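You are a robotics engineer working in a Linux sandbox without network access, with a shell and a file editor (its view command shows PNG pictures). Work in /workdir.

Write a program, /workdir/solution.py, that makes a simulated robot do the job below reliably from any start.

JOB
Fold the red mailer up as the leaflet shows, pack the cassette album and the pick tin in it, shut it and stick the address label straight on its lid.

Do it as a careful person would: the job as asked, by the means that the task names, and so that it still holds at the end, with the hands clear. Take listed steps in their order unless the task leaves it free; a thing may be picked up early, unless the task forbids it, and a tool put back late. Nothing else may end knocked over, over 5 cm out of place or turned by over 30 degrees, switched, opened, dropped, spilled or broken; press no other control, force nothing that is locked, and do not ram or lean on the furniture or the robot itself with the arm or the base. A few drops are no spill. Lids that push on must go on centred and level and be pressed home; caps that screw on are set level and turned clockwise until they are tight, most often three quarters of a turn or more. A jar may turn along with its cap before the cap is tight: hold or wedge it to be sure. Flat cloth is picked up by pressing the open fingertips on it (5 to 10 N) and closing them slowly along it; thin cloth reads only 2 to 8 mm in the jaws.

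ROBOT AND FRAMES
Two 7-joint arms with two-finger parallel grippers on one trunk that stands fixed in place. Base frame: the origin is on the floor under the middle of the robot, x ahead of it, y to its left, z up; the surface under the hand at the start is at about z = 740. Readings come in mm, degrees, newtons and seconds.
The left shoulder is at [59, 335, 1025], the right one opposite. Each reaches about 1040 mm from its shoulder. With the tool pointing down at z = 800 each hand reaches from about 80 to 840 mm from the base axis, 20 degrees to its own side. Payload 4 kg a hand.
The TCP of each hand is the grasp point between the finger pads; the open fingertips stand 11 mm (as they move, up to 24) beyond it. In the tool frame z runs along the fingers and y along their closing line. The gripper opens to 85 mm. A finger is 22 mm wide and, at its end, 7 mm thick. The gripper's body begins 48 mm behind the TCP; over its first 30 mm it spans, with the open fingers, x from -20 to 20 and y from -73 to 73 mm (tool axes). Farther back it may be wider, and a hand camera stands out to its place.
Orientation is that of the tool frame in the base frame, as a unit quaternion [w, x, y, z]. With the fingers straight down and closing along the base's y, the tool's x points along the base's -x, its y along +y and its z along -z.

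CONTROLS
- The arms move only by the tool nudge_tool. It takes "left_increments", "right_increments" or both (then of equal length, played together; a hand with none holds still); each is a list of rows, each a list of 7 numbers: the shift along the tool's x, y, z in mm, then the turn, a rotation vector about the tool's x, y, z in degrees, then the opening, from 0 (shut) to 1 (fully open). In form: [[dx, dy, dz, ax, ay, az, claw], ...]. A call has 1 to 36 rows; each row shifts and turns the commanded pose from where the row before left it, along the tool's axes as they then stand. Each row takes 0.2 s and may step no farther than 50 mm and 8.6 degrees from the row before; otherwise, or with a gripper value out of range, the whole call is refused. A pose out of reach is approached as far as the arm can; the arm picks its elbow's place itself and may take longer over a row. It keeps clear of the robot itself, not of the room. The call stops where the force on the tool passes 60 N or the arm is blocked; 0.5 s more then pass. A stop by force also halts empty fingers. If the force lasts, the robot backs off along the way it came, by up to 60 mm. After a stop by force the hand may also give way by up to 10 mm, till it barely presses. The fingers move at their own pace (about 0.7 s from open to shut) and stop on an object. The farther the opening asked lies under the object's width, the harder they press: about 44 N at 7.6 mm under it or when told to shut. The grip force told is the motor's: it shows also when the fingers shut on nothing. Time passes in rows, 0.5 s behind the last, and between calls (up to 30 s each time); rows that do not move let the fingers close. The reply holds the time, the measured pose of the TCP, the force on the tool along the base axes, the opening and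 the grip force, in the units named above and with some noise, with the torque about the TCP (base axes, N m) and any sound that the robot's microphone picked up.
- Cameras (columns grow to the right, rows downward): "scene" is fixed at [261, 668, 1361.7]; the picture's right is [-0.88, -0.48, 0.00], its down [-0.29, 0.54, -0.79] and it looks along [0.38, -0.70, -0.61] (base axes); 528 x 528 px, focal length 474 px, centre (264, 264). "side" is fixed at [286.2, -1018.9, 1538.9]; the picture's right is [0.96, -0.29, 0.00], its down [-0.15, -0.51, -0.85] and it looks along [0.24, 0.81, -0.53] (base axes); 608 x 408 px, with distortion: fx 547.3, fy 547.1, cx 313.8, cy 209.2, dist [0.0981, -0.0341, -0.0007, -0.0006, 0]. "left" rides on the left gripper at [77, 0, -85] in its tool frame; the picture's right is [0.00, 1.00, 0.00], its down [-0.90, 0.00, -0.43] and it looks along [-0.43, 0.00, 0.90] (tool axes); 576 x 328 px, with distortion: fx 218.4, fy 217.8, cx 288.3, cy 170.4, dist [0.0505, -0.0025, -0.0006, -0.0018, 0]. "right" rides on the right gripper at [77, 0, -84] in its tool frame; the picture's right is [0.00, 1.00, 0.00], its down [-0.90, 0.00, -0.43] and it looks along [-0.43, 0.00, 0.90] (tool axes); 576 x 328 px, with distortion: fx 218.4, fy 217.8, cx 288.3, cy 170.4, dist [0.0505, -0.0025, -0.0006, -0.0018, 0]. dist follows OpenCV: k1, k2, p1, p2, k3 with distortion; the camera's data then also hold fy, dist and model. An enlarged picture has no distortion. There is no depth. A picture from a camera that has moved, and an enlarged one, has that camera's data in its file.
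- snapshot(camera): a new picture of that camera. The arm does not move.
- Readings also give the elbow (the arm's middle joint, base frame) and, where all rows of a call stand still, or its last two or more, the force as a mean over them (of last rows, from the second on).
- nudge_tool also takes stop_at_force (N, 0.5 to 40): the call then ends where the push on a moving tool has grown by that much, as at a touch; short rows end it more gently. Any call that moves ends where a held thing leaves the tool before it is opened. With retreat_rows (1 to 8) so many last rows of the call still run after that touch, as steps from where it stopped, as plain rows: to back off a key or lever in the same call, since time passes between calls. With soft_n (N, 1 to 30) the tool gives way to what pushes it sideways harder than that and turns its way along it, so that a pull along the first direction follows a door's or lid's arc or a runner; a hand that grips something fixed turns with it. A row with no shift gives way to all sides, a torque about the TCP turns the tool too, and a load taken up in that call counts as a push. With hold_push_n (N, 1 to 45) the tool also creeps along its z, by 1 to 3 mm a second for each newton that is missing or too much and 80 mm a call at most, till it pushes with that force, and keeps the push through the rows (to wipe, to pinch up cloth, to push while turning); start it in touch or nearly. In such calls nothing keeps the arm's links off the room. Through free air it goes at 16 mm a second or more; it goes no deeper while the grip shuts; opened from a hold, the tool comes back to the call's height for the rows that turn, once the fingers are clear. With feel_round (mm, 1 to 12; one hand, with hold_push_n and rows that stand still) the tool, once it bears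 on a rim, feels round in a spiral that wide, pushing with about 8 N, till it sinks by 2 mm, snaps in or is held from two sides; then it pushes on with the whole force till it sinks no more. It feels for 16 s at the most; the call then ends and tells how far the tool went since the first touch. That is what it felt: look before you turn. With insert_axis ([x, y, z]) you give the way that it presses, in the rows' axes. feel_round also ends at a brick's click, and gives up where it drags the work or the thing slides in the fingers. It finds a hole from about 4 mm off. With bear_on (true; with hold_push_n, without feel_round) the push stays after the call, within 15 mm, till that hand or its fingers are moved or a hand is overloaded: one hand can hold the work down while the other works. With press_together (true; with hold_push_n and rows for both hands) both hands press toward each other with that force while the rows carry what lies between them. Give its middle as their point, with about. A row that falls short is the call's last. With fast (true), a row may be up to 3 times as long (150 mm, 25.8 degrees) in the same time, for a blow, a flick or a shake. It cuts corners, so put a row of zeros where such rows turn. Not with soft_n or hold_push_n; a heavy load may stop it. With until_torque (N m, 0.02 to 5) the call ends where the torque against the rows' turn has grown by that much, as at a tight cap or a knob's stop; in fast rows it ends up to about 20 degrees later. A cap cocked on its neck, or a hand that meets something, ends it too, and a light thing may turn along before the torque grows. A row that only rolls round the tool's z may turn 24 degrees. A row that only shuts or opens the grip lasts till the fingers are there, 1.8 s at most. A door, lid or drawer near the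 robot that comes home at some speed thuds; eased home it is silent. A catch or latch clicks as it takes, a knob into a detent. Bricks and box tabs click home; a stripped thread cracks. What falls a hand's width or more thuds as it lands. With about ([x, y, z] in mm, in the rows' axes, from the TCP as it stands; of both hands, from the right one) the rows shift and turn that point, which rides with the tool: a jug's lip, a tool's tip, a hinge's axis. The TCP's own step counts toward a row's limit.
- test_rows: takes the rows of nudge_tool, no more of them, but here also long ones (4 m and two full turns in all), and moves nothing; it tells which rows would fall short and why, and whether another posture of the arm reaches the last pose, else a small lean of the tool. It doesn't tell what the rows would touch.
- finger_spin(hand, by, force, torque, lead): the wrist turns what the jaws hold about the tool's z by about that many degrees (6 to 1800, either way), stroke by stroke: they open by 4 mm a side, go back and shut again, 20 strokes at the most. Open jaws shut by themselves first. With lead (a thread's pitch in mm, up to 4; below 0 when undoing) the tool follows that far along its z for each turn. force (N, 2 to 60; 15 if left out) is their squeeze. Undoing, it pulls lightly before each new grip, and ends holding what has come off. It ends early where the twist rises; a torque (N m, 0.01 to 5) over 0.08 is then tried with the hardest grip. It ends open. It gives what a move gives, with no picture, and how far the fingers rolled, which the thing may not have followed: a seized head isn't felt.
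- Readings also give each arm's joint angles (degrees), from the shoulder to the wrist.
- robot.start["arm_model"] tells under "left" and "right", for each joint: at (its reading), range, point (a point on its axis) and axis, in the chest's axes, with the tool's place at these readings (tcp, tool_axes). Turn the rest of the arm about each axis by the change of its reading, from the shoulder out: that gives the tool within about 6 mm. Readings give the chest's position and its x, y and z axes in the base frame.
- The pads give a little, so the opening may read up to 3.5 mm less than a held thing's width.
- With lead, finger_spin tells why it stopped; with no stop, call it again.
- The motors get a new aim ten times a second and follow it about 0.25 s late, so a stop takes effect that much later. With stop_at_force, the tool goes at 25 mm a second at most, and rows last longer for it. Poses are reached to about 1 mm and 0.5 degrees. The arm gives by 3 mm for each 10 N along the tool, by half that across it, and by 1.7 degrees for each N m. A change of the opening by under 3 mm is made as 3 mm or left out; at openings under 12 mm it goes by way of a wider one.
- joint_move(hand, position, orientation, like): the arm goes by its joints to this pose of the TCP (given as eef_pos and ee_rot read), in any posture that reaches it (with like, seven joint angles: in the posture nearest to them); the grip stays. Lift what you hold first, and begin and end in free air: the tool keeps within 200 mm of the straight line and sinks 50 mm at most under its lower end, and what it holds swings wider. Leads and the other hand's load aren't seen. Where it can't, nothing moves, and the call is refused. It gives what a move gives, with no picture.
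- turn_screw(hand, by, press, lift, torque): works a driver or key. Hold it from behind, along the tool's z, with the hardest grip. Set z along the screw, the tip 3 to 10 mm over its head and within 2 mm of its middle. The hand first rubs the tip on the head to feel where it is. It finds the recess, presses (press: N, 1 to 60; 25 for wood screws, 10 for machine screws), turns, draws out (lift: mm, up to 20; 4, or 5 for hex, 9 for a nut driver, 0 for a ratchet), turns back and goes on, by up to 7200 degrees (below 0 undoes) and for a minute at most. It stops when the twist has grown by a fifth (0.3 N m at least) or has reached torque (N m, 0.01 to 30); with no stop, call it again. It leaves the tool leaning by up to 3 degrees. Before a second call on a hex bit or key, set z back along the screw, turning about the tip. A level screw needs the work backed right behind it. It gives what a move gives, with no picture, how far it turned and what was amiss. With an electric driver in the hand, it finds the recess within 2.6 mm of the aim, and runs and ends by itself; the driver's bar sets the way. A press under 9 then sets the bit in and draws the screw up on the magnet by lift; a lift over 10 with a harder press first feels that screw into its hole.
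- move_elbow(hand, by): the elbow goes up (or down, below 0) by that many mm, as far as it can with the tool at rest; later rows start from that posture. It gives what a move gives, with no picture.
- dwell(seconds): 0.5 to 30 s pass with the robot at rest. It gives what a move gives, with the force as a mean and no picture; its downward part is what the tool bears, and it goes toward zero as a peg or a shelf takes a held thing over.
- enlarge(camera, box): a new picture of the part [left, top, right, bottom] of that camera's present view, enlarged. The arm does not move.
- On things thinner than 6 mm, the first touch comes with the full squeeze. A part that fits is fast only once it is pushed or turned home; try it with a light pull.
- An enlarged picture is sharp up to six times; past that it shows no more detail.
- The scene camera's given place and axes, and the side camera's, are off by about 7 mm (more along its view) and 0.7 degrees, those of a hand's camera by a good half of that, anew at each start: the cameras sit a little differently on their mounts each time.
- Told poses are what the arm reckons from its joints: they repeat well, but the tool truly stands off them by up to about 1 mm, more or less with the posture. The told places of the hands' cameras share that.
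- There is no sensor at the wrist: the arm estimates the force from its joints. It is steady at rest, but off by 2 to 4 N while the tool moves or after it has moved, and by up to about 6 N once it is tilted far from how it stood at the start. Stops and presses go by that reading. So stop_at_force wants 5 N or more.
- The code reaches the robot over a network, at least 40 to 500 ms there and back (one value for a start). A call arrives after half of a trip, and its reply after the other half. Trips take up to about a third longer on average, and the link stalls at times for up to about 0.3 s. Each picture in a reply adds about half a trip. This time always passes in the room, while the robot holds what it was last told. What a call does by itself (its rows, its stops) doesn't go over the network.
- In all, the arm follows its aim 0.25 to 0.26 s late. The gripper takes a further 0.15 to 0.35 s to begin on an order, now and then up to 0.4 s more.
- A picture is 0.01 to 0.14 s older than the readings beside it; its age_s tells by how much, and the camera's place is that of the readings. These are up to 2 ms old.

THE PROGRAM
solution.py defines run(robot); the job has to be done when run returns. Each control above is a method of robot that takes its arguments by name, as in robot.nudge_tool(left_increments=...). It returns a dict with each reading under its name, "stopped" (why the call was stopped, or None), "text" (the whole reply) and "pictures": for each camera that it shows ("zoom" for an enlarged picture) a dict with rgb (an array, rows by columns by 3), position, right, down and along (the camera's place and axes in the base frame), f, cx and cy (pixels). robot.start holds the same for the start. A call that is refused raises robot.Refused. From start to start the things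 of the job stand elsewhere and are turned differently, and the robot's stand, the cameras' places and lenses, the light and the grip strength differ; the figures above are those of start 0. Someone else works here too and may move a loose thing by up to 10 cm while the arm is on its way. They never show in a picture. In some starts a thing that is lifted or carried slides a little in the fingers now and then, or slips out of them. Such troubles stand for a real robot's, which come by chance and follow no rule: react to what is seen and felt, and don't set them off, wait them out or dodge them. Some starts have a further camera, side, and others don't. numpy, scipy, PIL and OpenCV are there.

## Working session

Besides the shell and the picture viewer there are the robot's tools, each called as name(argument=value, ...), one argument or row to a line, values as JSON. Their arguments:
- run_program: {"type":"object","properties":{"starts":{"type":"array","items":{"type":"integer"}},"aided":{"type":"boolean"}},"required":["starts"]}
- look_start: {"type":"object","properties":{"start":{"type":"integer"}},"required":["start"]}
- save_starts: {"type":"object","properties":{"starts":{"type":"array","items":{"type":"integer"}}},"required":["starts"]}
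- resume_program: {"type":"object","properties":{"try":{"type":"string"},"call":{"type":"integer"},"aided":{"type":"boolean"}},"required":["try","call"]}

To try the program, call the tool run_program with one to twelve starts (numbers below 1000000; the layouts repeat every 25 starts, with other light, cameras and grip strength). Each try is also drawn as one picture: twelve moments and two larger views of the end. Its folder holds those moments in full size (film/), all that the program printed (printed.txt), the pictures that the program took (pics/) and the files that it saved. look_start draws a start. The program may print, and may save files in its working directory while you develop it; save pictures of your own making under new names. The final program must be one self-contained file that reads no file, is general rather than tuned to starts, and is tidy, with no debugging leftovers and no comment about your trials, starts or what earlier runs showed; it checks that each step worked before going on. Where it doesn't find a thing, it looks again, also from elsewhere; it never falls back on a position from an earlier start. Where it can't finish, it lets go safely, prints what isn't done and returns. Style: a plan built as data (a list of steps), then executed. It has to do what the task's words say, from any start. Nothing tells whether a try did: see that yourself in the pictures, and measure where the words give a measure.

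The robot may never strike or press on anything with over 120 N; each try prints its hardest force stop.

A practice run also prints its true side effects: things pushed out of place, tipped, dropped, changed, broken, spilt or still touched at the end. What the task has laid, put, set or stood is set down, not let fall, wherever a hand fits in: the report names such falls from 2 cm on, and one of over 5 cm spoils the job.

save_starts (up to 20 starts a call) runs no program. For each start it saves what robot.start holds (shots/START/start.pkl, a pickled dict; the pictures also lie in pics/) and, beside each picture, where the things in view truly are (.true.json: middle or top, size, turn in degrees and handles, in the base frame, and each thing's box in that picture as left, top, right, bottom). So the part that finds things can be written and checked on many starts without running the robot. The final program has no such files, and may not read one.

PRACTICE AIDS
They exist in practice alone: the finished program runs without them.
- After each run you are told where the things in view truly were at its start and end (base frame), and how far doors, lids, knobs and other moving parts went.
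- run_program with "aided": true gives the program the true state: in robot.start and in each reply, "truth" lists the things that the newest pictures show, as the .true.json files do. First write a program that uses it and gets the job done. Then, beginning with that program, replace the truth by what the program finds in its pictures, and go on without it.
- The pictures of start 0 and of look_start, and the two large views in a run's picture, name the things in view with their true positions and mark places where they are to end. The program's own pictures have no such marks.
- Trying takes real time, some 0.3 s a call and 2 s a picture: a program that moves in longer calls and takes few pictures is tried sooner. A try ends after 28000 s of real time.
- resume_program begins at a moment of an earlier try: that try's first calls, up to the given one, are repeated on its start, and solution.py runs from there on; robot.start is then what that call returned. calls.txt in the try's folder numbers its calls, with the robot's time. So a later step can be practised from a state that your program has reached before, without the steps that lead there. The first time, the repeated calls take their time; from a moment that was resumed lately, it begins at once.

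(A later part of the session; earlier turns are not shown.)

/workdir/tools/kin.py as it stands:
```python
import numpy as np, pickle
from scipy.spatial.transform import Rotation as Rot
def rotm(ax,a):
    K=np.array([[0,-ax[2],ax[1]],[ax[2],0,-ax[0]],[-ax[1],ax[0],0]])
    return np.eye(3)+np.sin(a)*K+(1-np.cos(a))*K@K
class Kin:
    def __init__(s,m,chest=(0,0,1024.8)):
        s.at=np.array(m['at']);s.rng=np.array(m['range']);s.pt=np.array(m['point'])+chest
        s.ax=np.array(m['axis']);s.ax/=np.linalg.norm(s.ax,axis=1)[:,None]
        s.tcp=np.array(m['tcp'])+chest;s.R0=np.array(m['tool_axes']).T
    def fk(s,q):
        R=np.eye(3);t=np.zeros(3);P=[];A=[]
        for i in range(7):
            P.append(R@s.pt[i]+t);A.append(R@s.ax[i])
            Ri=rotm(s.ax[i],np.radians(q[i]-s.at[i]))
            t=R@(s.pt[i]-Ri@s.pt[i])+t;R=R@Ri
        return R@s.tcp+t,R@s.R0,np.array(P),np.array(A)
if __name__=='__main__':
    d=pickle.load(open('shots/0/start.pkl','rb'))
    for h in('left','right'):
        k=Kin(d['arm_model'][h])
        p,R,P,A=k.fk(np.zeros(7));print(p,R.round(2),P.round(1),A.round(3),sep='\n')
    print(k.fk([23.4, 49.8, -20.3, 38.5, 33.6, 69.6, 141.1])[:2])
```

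View /workdir/view/sheet.png

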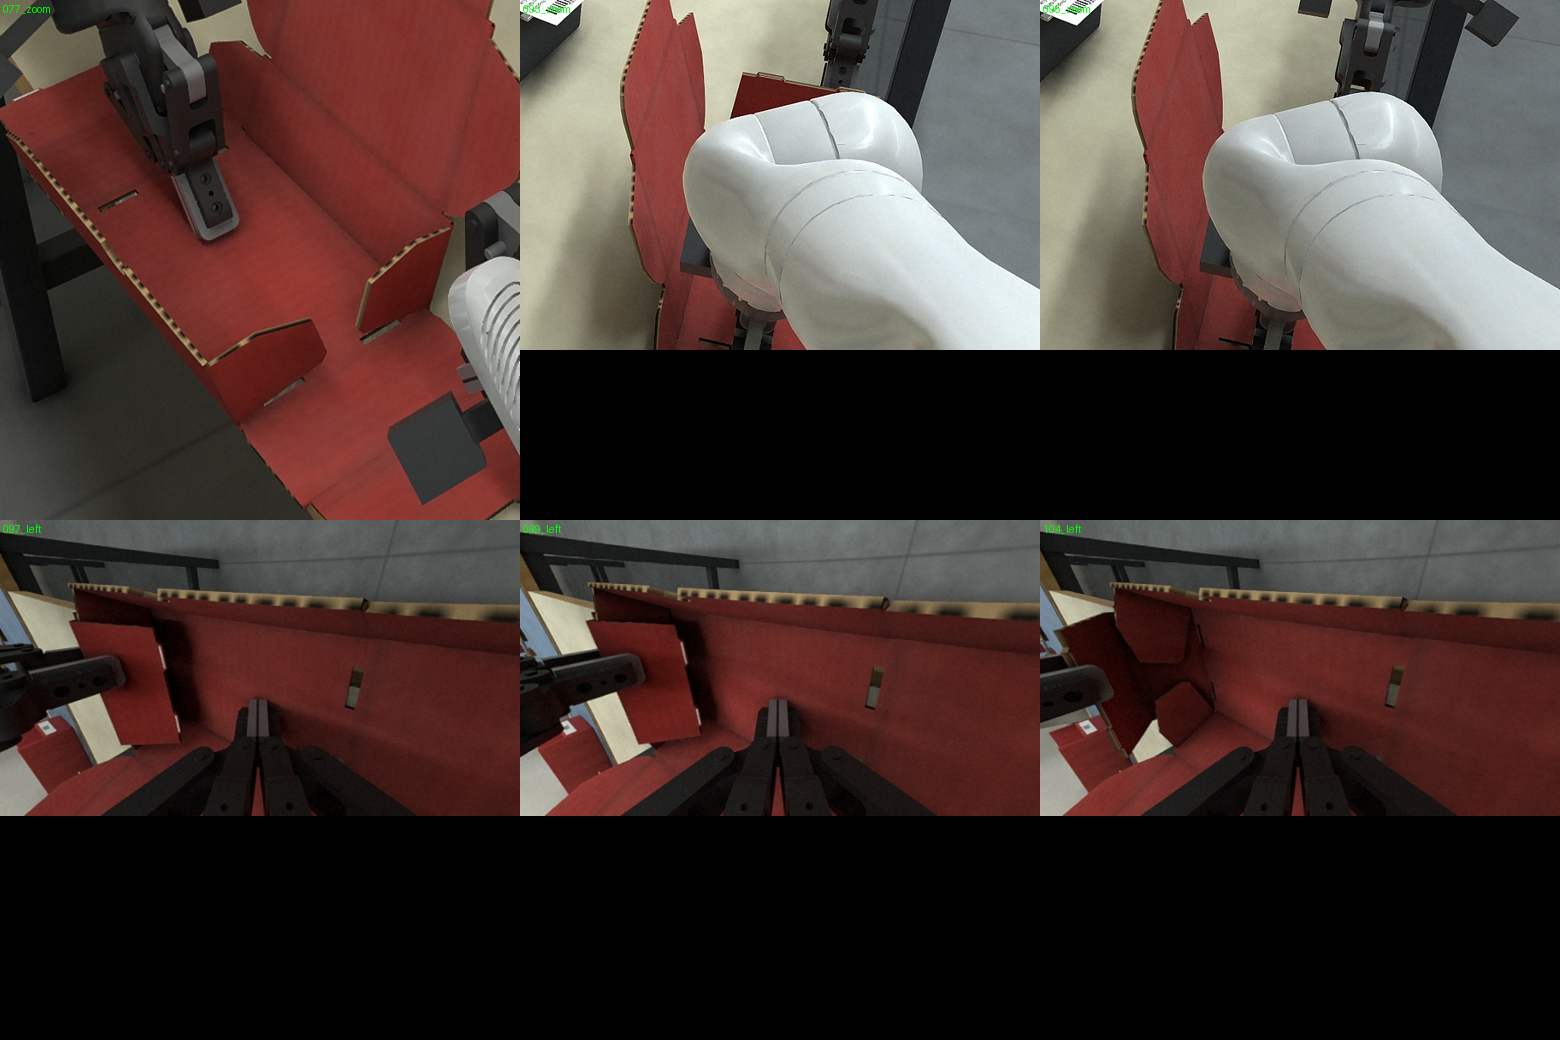

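```bash
cd /workdir && ls && cat lib.py && cat ex.py && cat solution.py
```

```text
__pycache__
ex.py
lib.py
pics
runs
shots
solution.py
start0
tools
view
import numpy as np, json, time
from scipy.spatial.transform import Rotation as Rot
np.set_printoptions(precision=1,suppress=True,linewidth=150)
def unit(v):
    v=np.asarray(v,float);return v/np.linalg.norm(v)
def quat(R):
    x,y,z,w=Rot.from_matrix(R).as_quat(); return [float(w),float(x),float(y),float(z)]
def mat(q): return Rot.from_quat([q[1],q[2],q[3],q[0]]).as_matrix()
def rot(axis,deg): return Rot.from_rotvec(unit(axis)*np.radians(deg)).as_matrix()
def aim(z,x):
    z=unit(z);x=unit(np.asarray(x,float)-z*np.dot(x,z));return np.column_stack([x,np.cross(z,x),z])
X,Y,Z=np.eye(3)
DOWN=aim(-Z,-X)
def tiplen(gap):
    return 11+np.sqrt(57.5**2-(gap/2-5.6)**2)-44.0
class Rig:
    def __init__(s,robot):
        s.robot=robot;s.T={};s.said={};s.cmd={};s.g={};s.note(robot.start);s.sync()
        for h in('left','right'): s.g[h]=min(1,s.r[h+'_finger_gap']/85)
    def note(s,r):
        if 'left_eef_pos' in r: s.r=r
        s.fresh=[]
        for t in r.get('truth',[]) or []: s.T[t['name']]=t;s.fresh.append(t['name'])
        return r
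    def pose(s,h): return np.array(s.r[h+'_eef_pos']),mat(s.r[h+'_ee_rot'])
    def sync(s,*hs):
        for h in hs or('left','right'): s.cmd[h]=s.pose(h)
    def say(s,tag=''):
        r=s.r
        print(f"[{r['time_s']}] {tag} stop={r['stopped']}")
        for h in('left','right'):
            p,R=s.pose(h)
            if h in s.said and np.abs(s.said[h]-p).max()<.35 and 'still' not in tag: continue
            s.said[h]=p
            print('   ',h[0],p,'err',p-s.cmd[h][0],'ang %.1f'%np.degrees(Rot.from_matrix(R.T@s.cmd[h][1]).magnitude()),'F',np.array(r[h+'_ft_force']),'gap',r[h+'_finger_gap'],'q',np.array(r[h+'_joint angles']).round().astype(int))
        extra=[l for l in r['text'].split('\n') if not l.startswith(('left_','right_','chest','time_s','left joints','right joints'))]
        if extra: print('    TEXT',extra)
    def angles(s,tag=''):
        sh=lambda n:''.join(w[0] for w in n.replace('red mailer ','').split()).upper()
        m=s.T['red mailer']
        print('    ',tag,m['centre'],m['yaw']+90,m['tilt'],' '.join(f"{k}={v}" for k,v in sorted((sh(n),s.T[n]['now']) for n in s.fresh if 'now' in s.T[n])))
    def jump(s,h,p,R,like=None):
        kw={} if like is None else {'like':list(like)}
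        s.note(s.robot.joint_move(hand=h,position=[float(v) for v in p],orientation=quat(R),**kw))
        s.cmd[h]=(np.array(p,float),R)
    def move(s,left=None,right=None,mm=30,deg=7,**kw):
        """waypoints (p,R,gap); None keeps"""
        paths={h:w for h,w in(('left',left),('right',right)) if w is not None}
        n=max(len(w) for w in paths.values())
        rows={h:[] for h in paths};poses={h:[] for h in paths}
        cur={h:(*s.cmd[h],s.g[h]) for h in paths}
        for i in range(n):
            tg={};k=1
            for h,w in paths.items():
                p,R,g=(list(w[i])+[None]*3)[:3] if i<len(w) else (None,)*3
                p0,R0,g0=cur[h]
                p=p0 if p is None else np.asarray(p,float);R=R0 if R is None else R;g=g0 if g is None else g/85
                rv=Rot.from_matrix(R0.T@R).as_rotvec();tg[h]=(p,R,g,rv)
                k=max(k,int(np.ceil(np.linalg.norm(p-p0)/mm-1e-6)),int(np.ceil(np.degrees(np.linalg.norm(rv))/deg-1e-6)))
            for h,(p,R,g,rv) in tg.items():
                p0,R0,g0=cur[h];pp,RR=p0,R0
                for j in range(1,k+1):
                    pn=p0+(p-p0)*j/k;Rn=R0@Rot.from_rotvec(rv*j/k).as_matrix()
                    rows[h].append([*map(float,RR.T@(pn-pp)),*map(float,np.degrees(rv/k)),float(g0+(g-g0)*j/k)])
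                    poses[h].append((pn,Rn));pp,RR=pn,Rn
                cur[h]=(p,R,g)
        N=len(next(iter(rows.values())))
        for a in range(0,N,36):
            r=s.note(s.robot.nudge_tool(**{h+'_increments':rows[h][a:a+36] for h in rows},**kw))
            for h in rows:
                s.cmd[h]=poses[h][a:a+36][-1];s.g[h]=rows[h][a:a+36][-1][6]
            if r['stopped'] or 'hold_push_n' in kw:
                s.say('stopped');s.sync(*rows)
                if r['stopped']: break
        return r
    def zoom(s,cam,P,half=200):
        p=s.robot.start['pictures'][cam] if cam in s.robot.start.get('pictures',{}) else CAMS[cam]
        d=np.asarray(P,float)-p['position'];z=d@p['along']
        u=p['cx']+p['f']*(d@p['right'])/z;v=p['cy']+p['f']*(d@p['down'])/z;w=p['f']*half/z
        H,W=(528,528) if cam=='scene' else (408,608)
        return s.note(s.robot.enlarge(camera=cam,box=[int(max(0,u-w)),int(max(0,v-w)),int(min(W,u+w)),int(min(H,v+w))]))
CAMS={}
def at(tip,R,gap=0,side=0):
    """TCP pose that puts the fingertip at tip"""
    return (np.asarray(tip,float)-R[:,2]*tiplen(gap)-R[:,1]*side*gap/2,R,gap)
import pickle
def cams(start):
    d=pickle.load(open(f'/workdir/shots/{start}/start.pkl','rb'));CAMS.update(d['pictures'])
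def lean(az,tilt,roll=0):
    """tool pointing toward azimuth az, tilted from straight down; roll 0: camera on top"""
    d=rot(Z,az)@X
    z=-Z*np.cos(np.radians(tilt))+d*np.sin(np.radians(tilt))
    x=Z*np.sin(np.radians(tilt))+d*np.cos(np.radians(tilt))
    return aim(z,x)@rot(Z,roll)
def frame(g):
    m=g.T['red mailer'];c=np.array([*m['centre'][:2],740.]);yaw=m['yaw']+90
    return c,rot(Z,yaw)
SIDE={'left':1,'right':-1}
def hand(h,out=0,fwd=0,cam=0):
    """cam: 0 toward robot, 90 inward, 180 away"""
    s=SIDE[h]
    return rot(Y,-fwd)@rot(X,-s*out)@rot(Z,s*cam)@DOWN
TIP=np.array([[a*11,b*7,0] for a in(1,-1) for b in(1,-1)]+[[a*8,b*13,-6.5] for a in(1,-1) for b in(1,-1)],float)
def touch(R,p,n):
    n=unit(n);return np.asarray(p,float)-n*max(TIP@R.T@n)
def cs(a): return np.cos(np.radians(a)),np.sin(np.radians(a))
class Job(Rig):
    def look(s):
        s.c,s.M=frame(s)
    def P(s,tip,R,gap=0,side=0):
        return at(s.c+s.M@np.asarray(tip,float),s.M@R,gap,side)
    def go(s,h,pts,R=None,**kw):
        return s.move(**{h:[s.P(p,R) if R is not None else s.P(*p) for p in pts]},**kw)
    def hop(s,h,tip,R,like=None):
        s.jump(h,*s.P(tip,R)[:2],like=like)
    def tip(s,h):
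        p,R=s.pose(h);return s.M.T@(p+R[:,2]*tiplen(s.r[h+'_finger_gap'])-s.c)
    def st(s,tag,h=None,only=None):
        sh=lambda n:''.join(w[0] for w in n.replace('red mailer ','').split()).upper()
        m=s.T['red mailer'];r=s.r
        a=' '.join(f"{k}={v:.0f}" for k,v in sorted((sh(n),s.T[n]['now']) for n in s.fresh if 'now' in s.T[n] and abs(s.T[n]['now'])>.5))
        t=''
        for k in ([h] if isinstance(h,str) else h or []):
            t+=f" {k[0]}{s.tip(k)} F{np.array(r[k+'_ft_force'])} e{np.linalg.norm(s.pose(k)[0]-s.cmd[k][0]):.0f}"
        snd=[l for l in r['text'].split('\n') if 'sound' in l.lower() or 'click' in l.lower() or 'short' in l.lower()]
        print(f"{r['time_s']:.0f} {tag} box{np.array(m['centre']).astype(int).tolist()} {m['yaw']+90:.0f} {m['tilt']} | {a} |{t}",r['stopped'] or '',snd or '')
    def q(s,h): print('   q',h,np.array(s.r[h+'_joint angles']).round().astype(int).tolist())
import sys;sys.path[:0]=['/workdir','/workdir/tools']
from lib import *
import geo
EDGE=-31
def rocked(al,p,R=np.eye(3)):
    Q=rot(Y,-al);e=np.array([EDGE,0,0.]);return e+Q@(p-e),Q@R
def fork(al,th,lid,w,gap,out=0):
    R,t=geo.frames(dict(BW=th,L=lid,LLW=w))['LLW']
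    return (*rocked(al,R@[168,89+out,1.5]+t,R@aim(-Y,X)),gap)
def face(name,uv,**ang):
    R,t=geo.frames(ang)[name];return R@[*uv,0]+t,R[:,2]
def poke(R,name,uv,**ang):
    p,n=face(name,uv,**ang);return (touch(R,p,n),R)
def pin(g,h,uv,R,depth=10):
    g.go(h,[touch(R,[*uv,15],-Z)],R);g.go(h,[touch(R,[*uv,3-depth],-Z)],R,mm=4)

import ik
def begin(g,h,path):
    """joint move to the first pose of a path, in a posture that suits the whole path"""
    ps=[g.P(*p) for p in path]
    sc,q,q1=ik.best(h,ps,np.array(g.r[h+'_joint angles']))
    g.jump(h,*ps[0][:2],like=[float(v) for v in q]);print('   posture',h,round(sc),q.round().astype(int).tolist(),np.array(g.r[h+'_joint angles']).round().astype(int).tolist())
def drag(g,to,yaw=0,u=5,v=40,depth=8):
    RL,RR=hand('left',32),hand('right',32);zp=touch(RL,[0,0,3],-Z)[2]
    g.look()
    g.move(left=[g.P([u,v,15],RL)],right=[g.P([u,-v,15],RR)])
    g.move(left=[g.P([u,v,zp-depth],RL)],right=[g.P([u,-v,zp-depth],RR)],mm=4)
    g.c=np.array([*to,740.]);g.M=rot(Z,yaw)
    g.move(left=[g.P([u,v,zp-depth],RL)],right=[g.P([u,-v,zp-depth],RR)],mm=4,deg=1);g.st('drag')
    g.move(left=[g.P([u,v,15],RL)],right=[g.P([u,-v,15],RR)],mm=5);g.look()
ONE=np.array([[0,0,0],[0,7,0],[0,13,-6.5]],float)
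def roll(h,o,ridge,u,out,gap=None,az=0,r=30):
    s=SIDE[h];n=h[0].upper()
    R=rot(Z,s*az)@hand(h,out)
    inward=-s*R[:,1]
    ang={n+'OW':o,n+'WT':ridge*.52,n+'IW':ridge*.48}
    pts=ONE*[1,-s,1]@R.T
    if o+ridge<90-out:
        p=face(n+'IW',(u,s*196),**ang)[0]+R[:,2]*20-inward*13
    else:
        p,nn=face(n+'IW',(u,s*(146+r)),**ang);p=p-nn*max(pts@nn)
    if gap is None:
        w,nw=face(n+'OW',(u,s*120),**ang);gap=(p-w)@nw/(inward@nw)
    return (p-inward*gap/2,R,gap)
import sys;sys.path[:0]=['/workdir','/workdir/tools']
from ex import *
def run(robot):
    g=Job(robot);cams(22);g.look()
    RL=hand('left',35);h='right'
    g.move(left=[g.P([5,30,20],RL)],right=[g.P([0,-110,100],hand(h,32)),g.P([5,-40,80],hand(h,32))])
    drag(g,(500,0),-1,u=10)
    g.go(h,[[5,-40,90],[-10,-140,110]],hand(h,32))
    pin(g,'left',(10,25),RL,14);g.st('pin','left');g.look()
    u0=484-g.c[0]-20
    A=[roll(h,a,.92*a,u0+(-20-u0)*np.clip((a-15)/40,0,1),38,40,15*(1-np.clip((a-15)/40,0,1))) for a in range(0,66,5)]
    B=[roll(h,o,rd,-20,out) for o,rd,out in((72,80,38),(80,85,38),(87,90,38),(89,105,32),(90,120,24),(90,135,16),(90,150,9),(90,165,3),(90,175,0))]
    for p in A[::2]+B: print(p[0],round(p[2],1),end='; ')
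    p,R,gp=A[0]
    pre=[(p+[-10,-45,110],R,gp),(p+[-10,-45,-5],R,gp),(p+[0,0,-5],R,gp)]
    begin(g,h,pre+A+B)
    g.go(h,pre);g.st('under',h)
    g.go(h,A[:7],mm=8);g.st('30',h)
    g.go(h,A[7:],mm=8);g.st('65',h)
    g.zoom('side',g.c+[0,-60,40],130)
    g.go(h,B[:3],mm=6,deg=3);g.st('flat',h)
    g.zoom('side',g.c+[0,-60,40],130)
    g.go(h,B[3:6],mm=6,deg=3);g.st('135',h)
    g.note(robot.snapshot(camera='left'));g.st('135')
    g.go(h,B[6:],mm=4,deg=3);g.st('175',h);print(g.r['right_finger_gap'],g.r['right_finger_force'])
    g.note(robot.snapshot(camera='left'))
    R=hand(h)
    g.go(h,[([-20,-85.2,22],R,6)]*4);g.st('pinch',h);print(g.r['right_finger_gap'],g.r['right_finger_force'],g.r['text'][-200:])
    g.go(h,[([-20,-85.2,22],R,30)]*4);g.st('open',h)
    g.go(h,[([-20,-85.2,100],R,30),([-20,-150,130],R,30)]);g.st('out',h)
    g.note(robot.snapshot(camera='left'));g.zoom('scene',g.c+[0,-60,40],130);g.st('end')
```

```bash
cd /workdir && cat tools/geo.py && cat tools/ik.py && cat tools/last.sh && cat tools/sheet.py && cat tools/cam.py && ls runs | tail -30
```

```text
import numpy as np, json, glob, pickle
from scipy.spatial.transform import Rotation as Rot
def R(ax,deg): return Rot.from_rotvec(np.array(ax,float)*np.radians(deg)).as_matrix()
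def mir(p): return [(u,-v) for u,v in p]
EARF=[(-56,85),(-56,129.5),(-60.5,133.5),(-86,133.5),(-100,109),(-102,85)]
EARB=[(57,85),(57,129.5),(61.5,133.5),(87.5,133.5),(101.5,109),(103,85)]
WING=[(106,77),(112,93),(128,109),(151,117),(188,117),(201,77)]
OUT=[(-55.5,88.5),(-55.5,139.5),(55.5,139.5),(55.5,88.5)]
TOP=[(-51.5,139.5),(-51.5,146),(51.5,146),(51.5,139.5)]
INN=[(-51.5,146),(-47.5,193),(-38,193),(-37,196),(-19,196),(-18,193),(18,193),(19,196),(37,196),(38,193),(47.5,193),(51.5,146)]
# name: parent, pivot(u,v), axis, polygon
PAN={'B':(None,None,None,[(-54,-88),(54,-88),(54,88),(-54,88)]),
'FW':('B',(-54,0),(0,1,0),[(-54,-85),(-104,-85),(-104,85),(-54,85)]),
'BW':('B',(54,0),(0,-1,0),[(54,-85),(105,-85),(105,85),(54,85)]),
'L':('BW',(105,0),(0,-1,0),[(105,-76),(209,-76),(209,76),(105,76)]),
'TF':('L',(209,0),(0,-1,0),[(209,-70.5),(235,-70.5),(247,-65),(253,-52),(253,52),(247,65),(235,70.5),(209,70.5)])}
for s,n,f in((1,'L',lambda p:p),(-1,'R',mir)):
    ax=(s,0,0)
    PAN[n+'FE']=('FW',(0,s*85),ax,f(EARF));PAN[n+'BE']=('BW',(0,s*85),ax,f(EARB));PAN[n+'LW']=('L',(0,s*77),ax,f(WING))
    PAN[n+'OW']=('B',(0,s*88.5),ax,f(OUT));PAN[n+'WT']=(n+'OW',(0,s*139.5),ax,f(TOP));PAN[n+'IW']=(n+'WT',(0,s*146),ax,f(INN))
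def frames(ang):
    F={'B':(np.eye(3),np.zeros(3))}
    for n,(p,pv,ax,_) in PAN.items():
        if p is None: continue
        Rp,tp=F[p];Ri=R(ax,ang.get(n,0));c=np.array([*pv,1.5])
        F[n]=(Rp@Ri,Rp@(c-Ri@c)+tp)
    return F
def polys(ang):
    F=frames(ang)
    return {n:np.array([[u,v,1.5] for u,v in PAN[n][3]])@F[n][0].T+F[n][1] for n in PAN}
def truth(s):
    T={}
    for f in glob.glob(f'/workdir/shots/{s}/pics/*.true.json'):
        for t in json.load(open(f))['things']: T[t['name']]=t
    return T
def start(s): return pickle.load(open(f'/workdir/shots/{s}/start.pkl','rb'))
import sys;sys.path[:0]=['/workdir','/workdir/tools']
from lib import *
from kin import Kin
import geo
D=geo.start(22)
K={h:Kin(D['arm_model'][h]) for h in('left','right')}
def ik(h,p,R,q,it=60,ref=None):
    k=K[h];q=np.array(q,float)
    for _ in range(it):
        t,Rt,P,A=k.fk(q)
        e=np.r_[(p-t)/300,Rot.from_matrix(R@Rt.T).as_rotvec()]
        J=np.vstack([np.cross(A,t-P).T/300,A.T])
        Ji=J.T@np.linalg.inv(J@J.T+1e-3*np.eye(6))
        dq=Ji@e
        if ref is not None: dq+=(np.eye(7)-np.linalg.pinv(J)@J)@np.radians(ref-q)*.3
        n=np.abs(dq).max()
        if n>.3: dq*=.3/n
        q=np.clip(q+np.degrees(dq),k.rng[:,0],k.rng[:,1])
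        if n<2e-4: break
    t,Rt,P,A=k.fk(q)
    return q,np.linalg.norm(p-t)+np.degrees(Rot.from_matrix(R@Rt.T).magnitude())
def sols(h,p,R,n=30):
    k=K[h];out=[];rng=np.random.default_rng(0)
    for i in range(n):
        q0=rng.uniform(k.rng[:,0],k.rng[:,1])*.7;q0[0]*=.4;q0[1]=60;q0[2]*=.7
        q,e=ik(h,p,R,q0,120)
        if e<1: out.append(q)
    return out

def track(h,ps,q):
    q=np.array(q,float);p,R=ps[0][:2];Q=[q];worst=0
    for p1,R1,*_ in ps[1:]:
        rv=Rot.from_matrix(R.T@R1).as_rotvec();n=int(max(np.linalg.norm(p1-p)/25,np.linalg.norm(rv)/.1))+1
        for t in np.linspace(0,1,n+1)[1:]:
            q,e=ik(h,p+(p1-p)*t,R@Rot.from_rotvec(rv*t).as_matrix(),q,8);Q.append(q);worst=max(worst,e)
        p,R=p1,R1
    return np.array(Q),worst
def score(h,Q):
    k=K[h];m=np.minimum(Q-k.rng[:,0],k.rng[:,1]-Q).min()
    E=np.array([k.fk(q)[2][3] for q in Q[::3]]);s=SIDE[h]
    return min(m,np.abs(Q[:,5]).min()+5,(E[:,2].min()-880)/5,(E[:,1]*s+np.maximum(E[:,0]-100,0)).min()/5,30)
def best(h,ps,near=None,n=24,show=False):
    out=[]
    for q in sols(h,*ps[0][:2],n):
        if q[1]<0: continue
        Q,e=track(h,ps,q)
        sc=score(h,Q)-e*3-(0 if near is None else np.abs(q-near).max()/40)
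        out.append((sc,q,Q[-1]))
    out.sort(key=lambda t:-t[0])
    if show:
        for sc,a,b in out[:4]: print('  %.0f'%sc,a.round(),b.round())
    return out[0]
#!/bin/bash
d=$(ls -d /workdir/runs/*/ | sort | tail -1); echo $d; cut -c1-${1:-200} $d/printed.txt
import sys,glob
from PIL import Image,ImageDraw
d=sorted(glob.glob('/workdir/runs/*/'))[-1] if len(sys.argv)<2 or sys.argv[1]=='-' else glob.glob(f'/workdir/runs/{sys.argv[1]}*/')[0]
fs=[f for f in sorted(glob.glob(d+'pics/*.png')) if not f.split('/')[-1].startswith('000')]
if len(sys.argv)>2: fs=fs[slice(*[int(x) if x else None for x in sys.argv[2].split(':')])]
n=len(fs);cols=1 if n==1 else 2 if n<=4 else 3 if n<=9 else 4
w=int(sys.argv[3]) if len(sys.argv)>3 else min(560,1600//cols)
ims=[Image.open(f) for f in fs];ims=[i.resize((w,int(i.height*w/i.width))) for i in ims];h=max(i.height for i in ims)
W=Image.new('RGB',(cols*w,-(-n//cols)*h))
for j,(f,i) in enumerate(zip(fs,ims)):
    ImageDraw.Draw(i).text((3,3),f.split('/')[-1][:-4],fill=(0,255,0));W.paste(i,((j%cols)*w,(j//cols)*h))
W.save('/workdir/view/sheet.png');print(d,n)
import numpy as np, cv2, json
from PIL import Image
def load(path):
    p=json.load(open(path+'.json'));p['rgb']=np.array(Image.open(path+'.png').convert('RGB'));return p
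def project(p,X):
    X=np.asarray(X,float)-np.asarray(p['position'])
    z=X@np.asarray(p['along']);x=X@np.asarray(p['right'])/z;y=X@np.asarray(p['down'])/z
    if 'dist' in p:
        k1,k2,p1,p2,k3=p['dist'];r2=x*x+y*y;g=1+k1*r2+k2*r2**2+k3*r2**3
        x,y=x*g+2*p1*x*y+p2*(r2+2*x*x),y*g+p1*(r2+2*y*y)+2*p2*x*y
    return np.stack([p['cx']+p['f']*x,p['cy']+p.get('fy',p['f'])*y],-1)
def ortho(p,xr,yr,z,res=1.0):
    xs=np.arange(xr[1],xr[0],-res);ys=np.arange(yr[1],yr[0],-res)
    X,Y=np.meshgrid(xs,ys,indexing='ij')
    uv=project(p,np.stack([X,Y,np.full_like(X,z)],-1)).astype(np.float32)
    return cv2.remap(p['rgb'],uv[...,0]-.5,uv[...,1]-.5,cv2.INTER_LINEAR)
003_start4
004_start4
005_start4
006_start22
007_start9
008_start22
009_start22
010_start22
011_start22
012_start22
013_start9
014_start9
015_start9
016_start22
017_start22
018_start22
019_start22
020_start22
021_start22
022_start22
023_start22
```

View /workdir/start0/pics/000_scene.png

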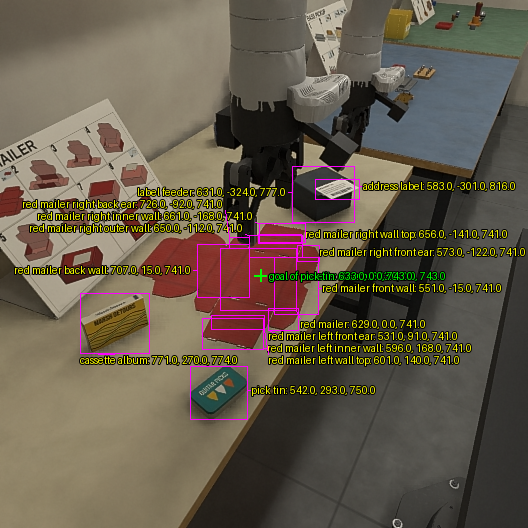

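```bash
cd /workdir && ls view pics runs/023_start22 runs/023_start22/pics && cat runs/023_start22/printed.txt | cut -c1-260 && cat shots/22/pics/000_scene.true.json | head -c 5000
```

```text
pics:

runs/023_start22:
calls.txt
film
film.png
pics
printed.txt
solution.py

runs/023_start22/pics:
077_zoom.json
077_zoom.png
093_zoom.json
093_zoom.png
095_zoom.json
095_zoom.png
097_left.json
097_left.png
099_left.json
099_left.png
104_left.json
104_left.png
105_zoom.json
105_zoom.png

view:
grip.png
leaf.png
maps.png
o.png
ortho.png
scenes0.png
scenes1.png
scenes2.png
sheet.png
z.png
204 drag box[515, 0, 741] 3 0 | BW=87 FW=73 RBE=77 RFE=79 RLW=1 |  
211 pin box[509, -1, 741] 1 0 | BW=76 FW=74 L=-1 LLW=4 RBE=76 RFE=78 RLW=1 | l[ 6.9 25.8  3.6] F[-8.3 10.5 41.4] e11  
[ -48.5 -209.2  -36.1] 40; [ -48.5 -205.9   -9. ] 40; [ -45.  -195.5   16. ] 40; [ -38.2 -180.5   37.2] 40; [ -30.9 -163.7   54.3] 40; [ -23.6 -142.2   65. ] 40; [ -20.  -121.3   69. ] 40; [-20.  -90.6  59.9] 37.4; [-20.  -81.1  53.8] 40.5; [-20.  -74.2  46.6]
218 under box[509, -1, 741] 1 0 | BW=76 FW=74 L=-1 LLW=4 | r[ -48.5 -210.   -40.8] F[-0.8 -0.7  1.1] e1  
222 30 box[509, -2, 741] 1 0 | BW=76 FW=74 L=-1 RFE=78 RIW=8 ROW=36 RWT=9 | r[ -37.8 -180.8   36.8] F[ 0.4 -2.9  0. ] e1  
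226 65 box[509, -2, 741] 1 0 | BW=73 FW=74 RBE=88 RFE=88 RIW=5 ROW=86 RWT=6 | r[ -19.8 -111.3   68.1] F[-0.2 -1.8  2.3] e1  
229 flat box[509, -2, 741] 1 0 | BW=72 FW=73 RBE=116 RFE=117 RIW=12 ROW=97 RWT=56 | r[-19.8 -75.2  47.2] F[ 0.4 -3.5  4.8] e1  
232 135 box[509, -2, 741] 1 0 | BW=70 FW=70 RBE=109 RFE=109 RIW=76 ROW=96 RWT=40 | r[-19.3 -71.   40.9] F[-1.8  0.2 20.3] e11  
232 135 box[509, -2, 741] 1 0 | BW=70 FW=70 RBE=108 RFE=108 RIW=77 ROW=96 RWT=40 |  
234 175 box[509, -2, 741] 1 0 | BW=70 FW=70 RBE=105 RFE=105 RIW=88 ROW=95 RWT=36 | r[-19.4 -76.5  45.5] F[-5.4 -0.2 39.5] e24  
20.8 24.6
236 pinch box[510, -2, 741] 1 0 | BW=70 FW=70 RBE=99 RFE=99 RIW=102 ROW=93 RWT=30 | r[-19.1 -79.4  44.7] F[-6.  -1.3 43.1] e23  
18.9 19.7 425.1, -371.9, 1229.9]
right joints allow a turn about the tool's z of: [360.0, -80.0]
chest position: [-1.6, 0.3, 1025.0]
chest axes: [[1.0, 0.0, 0.0016], [0.0, 1.0, -0.0002], [-0.0016, 0.0002, 1.0]]
240 open box[510, -2, 741] 1 0 | BW=70 FW=70 RBE=89 RFE=89 RIW=106 ROW=89 RWT=30 | r[-18.5 -76.7  34.3] F[-0.4  6.1 20.2] e15  
[242.0] stopped stop=stopped in row 3 (right hand): the held thing left the tool; the commanded pose is now the measured one
    l [516.1  38.  764.7] err [-1.2 -0.1 11.8] ang 0.3 F [-0.4  1.2  5.4] gap 0.0 q [-23  76 -69 101  63  34 117]
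    r [491.5 -86.7 837. ] err [ -0.1  64.6 -56.7] ang 0.1 F [-1.1 -0.1 -1.4] gap 29.6 q [ -5  59 -68  92  57  70 107]
    TEXT ['stopped in row 3 (right hand): the held thing left the tool; the commanded pose is now the measured one']
242 out box[510, -3, 741] 1 0 | BW=70 FW=70 RBE=84 RFE=86 RIW=60 ROW=54 RWT=28 | r[-19.  -85.4  73.2] F[-1.1 -0.1 -1.4] e0 stopped in row 3 (right hand): the held thing left the tool; the commanded pose is now the measured one 
242 end box[510, -3, 741] 1 0 | BW=70 FW=70 RBE=84 RFE=86 RIW=60 ROW=54 RWT=28 | stopped in row 3 (right hand): the held thing left the tool; the commanded pose is now the measured one 
{"time_s": 0.0, "things": [{"name": "red mailer", "centre": [633.0, 1.0, 741.0], "size": [176.0, 108.0, 3.0], "yaw": -85.0, "tilt": 0, "foot_top_z": [740.0, 743.0], "box": [190, 325, 308, 412]}, {"name": "cassette album", "centre": [741.0, 218.0, 774.0], "size": [109.0, 17.0, 69.0], "yaw": -69.0, "tilt": 0, "foot_top_z": [740.0, 809.0], "box": [208, 247, 257, 295]}, {"name": "red mailer inside", "top": [637.0, 2.0, 743.0], "size": [132.0, 81.0], "yaw": -85.0}, {"name": "pick tin", "centre": [746.0, 333.0, 750.0], "size": [83.0, 53.0, 20.0], "yaw": -102.0, "tilt": 0, "foot_top_z": [740.0, 760.0], "box": [193, 243, 216, 271]}, {"name": "address label", "centre": [728.0, -198.0, 816.0], "size": [90.0, 60.0, 0.0], "yaw": -106.0, "tilt": 0, "foot_top_z": [815.0, 816.0], "box": [348, 352, 418, 405]}, {"name": "red mailer left inner wall", "centre": [619.0, 172.0, 741.0], "handles": [[617.0, 189.0, 741.0]], "moves": "turns", "axis": [1.0, 0.09, 0.0], "pivot": [621.0, 147.0, 741.0], "now": 0.0, "shut_open": [90.0, 0.0], "box": [162, 300, 221, 335]}, {"name": "red mailer left front ear", "centre": [546.0, 103.0, 741.0], "handles": [[549.0, 121.0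, 741.0]], "moves": "turns", "axis": [1.0, 0.09, 0.0], "pivot": [546.0, 79.0, 741.0], "now": -0.0, "shut_open": [90.0, 0.0], "box": [160, 339, 190, 364]}, {"name": "red mailer left wall top", "centre": [621.0, 144.0, 741.0], "moves": "turns", "axis": [1.0, 0.09, 0.0], "pivot": [622.0, 140.0, 741.0], "now": 0.0, "shut_open": [90.0, 0.0], "box": [175, 311, 223, 335]}, {"name": "red mailer left outer wall", "centre": [624.0, 115.0, 741.0], "moves": "turns", "axis": [1.0, 0.09, 0.0], "pivot": [626.0, 89.0, 741.0], "now": -0.0, "shut_open": [90.0, 0.0], "box": [174, 312, 241, 351]}, {"name": "red mailer left back ear", "centre": [702.0, 116.0, 741.0], "handles": [[697.0, 134.0, 741.0]], "moves": "turns", "axis": [1.0, 0.09, 0.0], "pivot": [706.0, 93.0, 741.0], "now": 0.0, "shut_open": [90.0, 0.0], "box": [229, 307, 262, 325]}, {"name": "red mailer right front ear", "centre": [565.0, -113.0, 741.0], "handles": [[570.0, -131.0, 741.0]], "moves": "turns", "axis": [-1.0, -0.09, 0.0], "pivot": [561.0, -90.0, 741.0], "now": -0.0, "shut_open": [90.0, 0.0], "box": [228, 411, 273, 444]}, {"name": "red mailer front wall", "centre": [555.0, -5.0, 741.0], "moves": "turns", "axis": [-0.09, 1.0, 0.0], "pivot": [580.0, -3.0, 741.0], "now": 0.0, "shut_open": [90.0, 0.0], "box": [166, 352, 254, 428]}, {"name": "red mailer right wall top", "centre": [646.0, -141.0, 741.0], "moves": "turns", "axis": [-1.0, -0.09, 0.0], "pivot": [645.0, -138.0, 741.0], "now": 0.0, "shut_open": [90.0, 0.0], "box": [280, 397, 333, 434]}, {"name": "red mailer right outer wall", "centre": [643.0, -112.0, 741.0], "moves": "turns", "axis": [-1.0, -0.09, 0.0], "pivot": [641.0, -87.0, 741.0], "now": -0.0, "shut_open": [90.0, 0.0], "box": [256, 377, 333, 434]}, {"name": "red mailer right inner wall", "centre": [648.0, -169.0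, 741.0], "handles": [[649.0, -186.0, 741.0]], "moves": "turns", "axis": [-1.0, -0.09, 0.0], "pivot": [646.0, -144.0, 741.0], "now": 0.0, "shut_open": [90.0, 0.0], "box": [283, 399, 357, 456]}, {"name": "red mailer left lid wing", "centre": [783.0, 110.0, 741.0], "handles": [[794.0, 126.0, 741.0]], "moves": "turns", "axis": [1.0, 0.09, 0.0], "pivot": [782.0, 91.0, 741.0], "now": 0.0, "shut_open": [90.0, 0.0], "box": [265, 291, 304, 316]}]}
```

View /workdir/view/leaf.png

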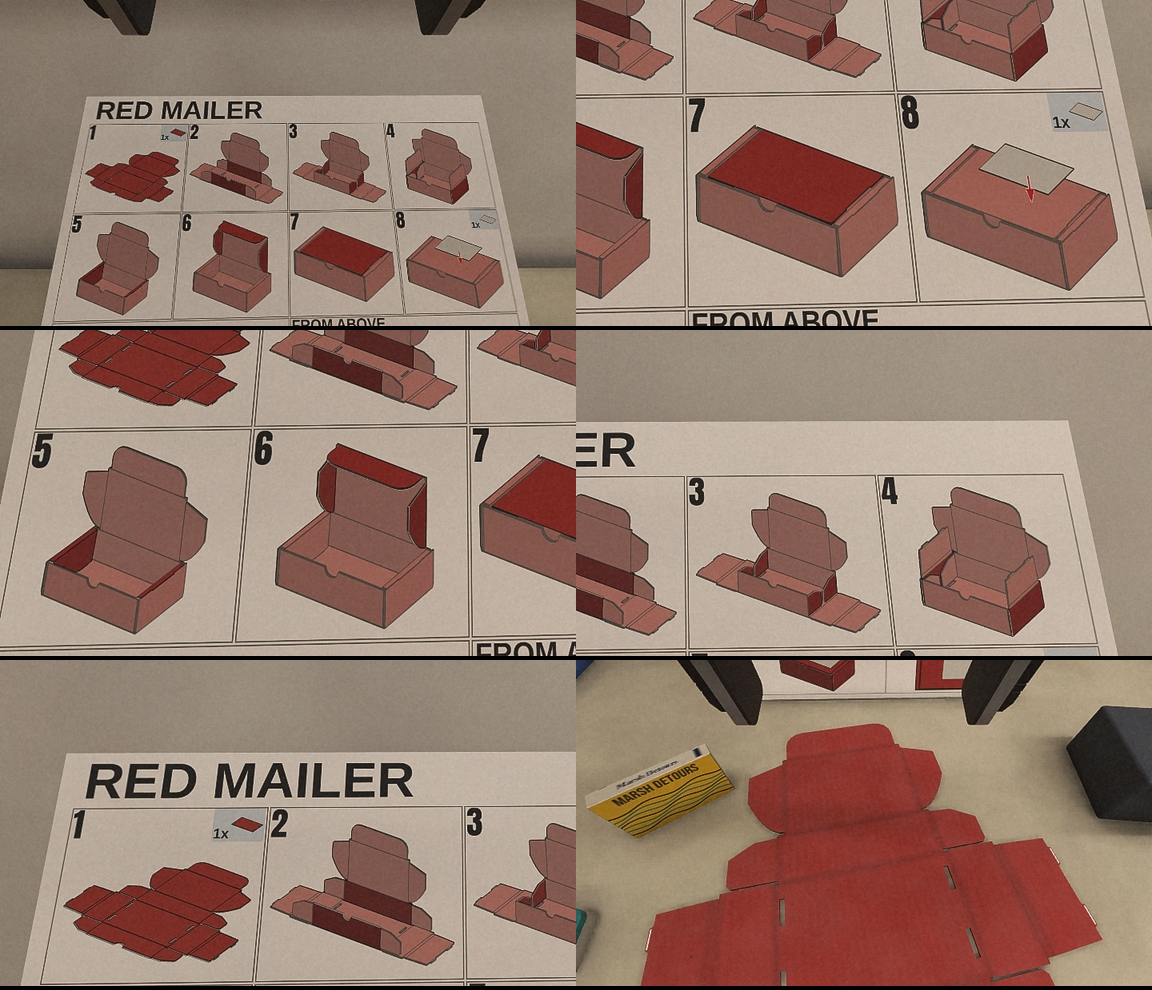

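```bash
cd /workdir && python3 tools/sheet.py 023 && cat runs/023_start22/calls.txt | cut -c1-120 | tail -32
```

```text
/workdir/runs/023_start22/ 7
46 173.4 s nudge_tool
47 175.6 s nudge_tool
48 181.6 s nudge_tool
49 181.9 s enlarge
50 192.9 s dwell
51 194.7 s nudge_tool
52 196.2 s nudge_tool
53 196.4 s enlarge
54 198.6 s nudge_tool
55 200.0 s nudge_tool
56 201.9 s nudge_tool
57 203.7 s nudge_tool
58 205.3 s nudge_tool
59 207.5 s nudge_tool
60 208.5 s nudge_tool
61 210.7 s nudge_tool
62 214.4 s joint_move
63 218.0 s nudge_tool
64 222.2 s nudge_tool
65 225.9 s nudge_tool
66 226.2 s enlarge
67 228.7 s nudge_tool
68 229.0 s enlarge
69 231.6 s nudge_tool
70 231.9 s snapshot
71 234.3 s nudge_tool
72 234.6 s snapshot
73 236.4 s nudge_tool
74 240.3 s nudge_tool
75 242.0 s nudge_tool
76 242.3 s snapshot
77 242.8 s enlarge
```

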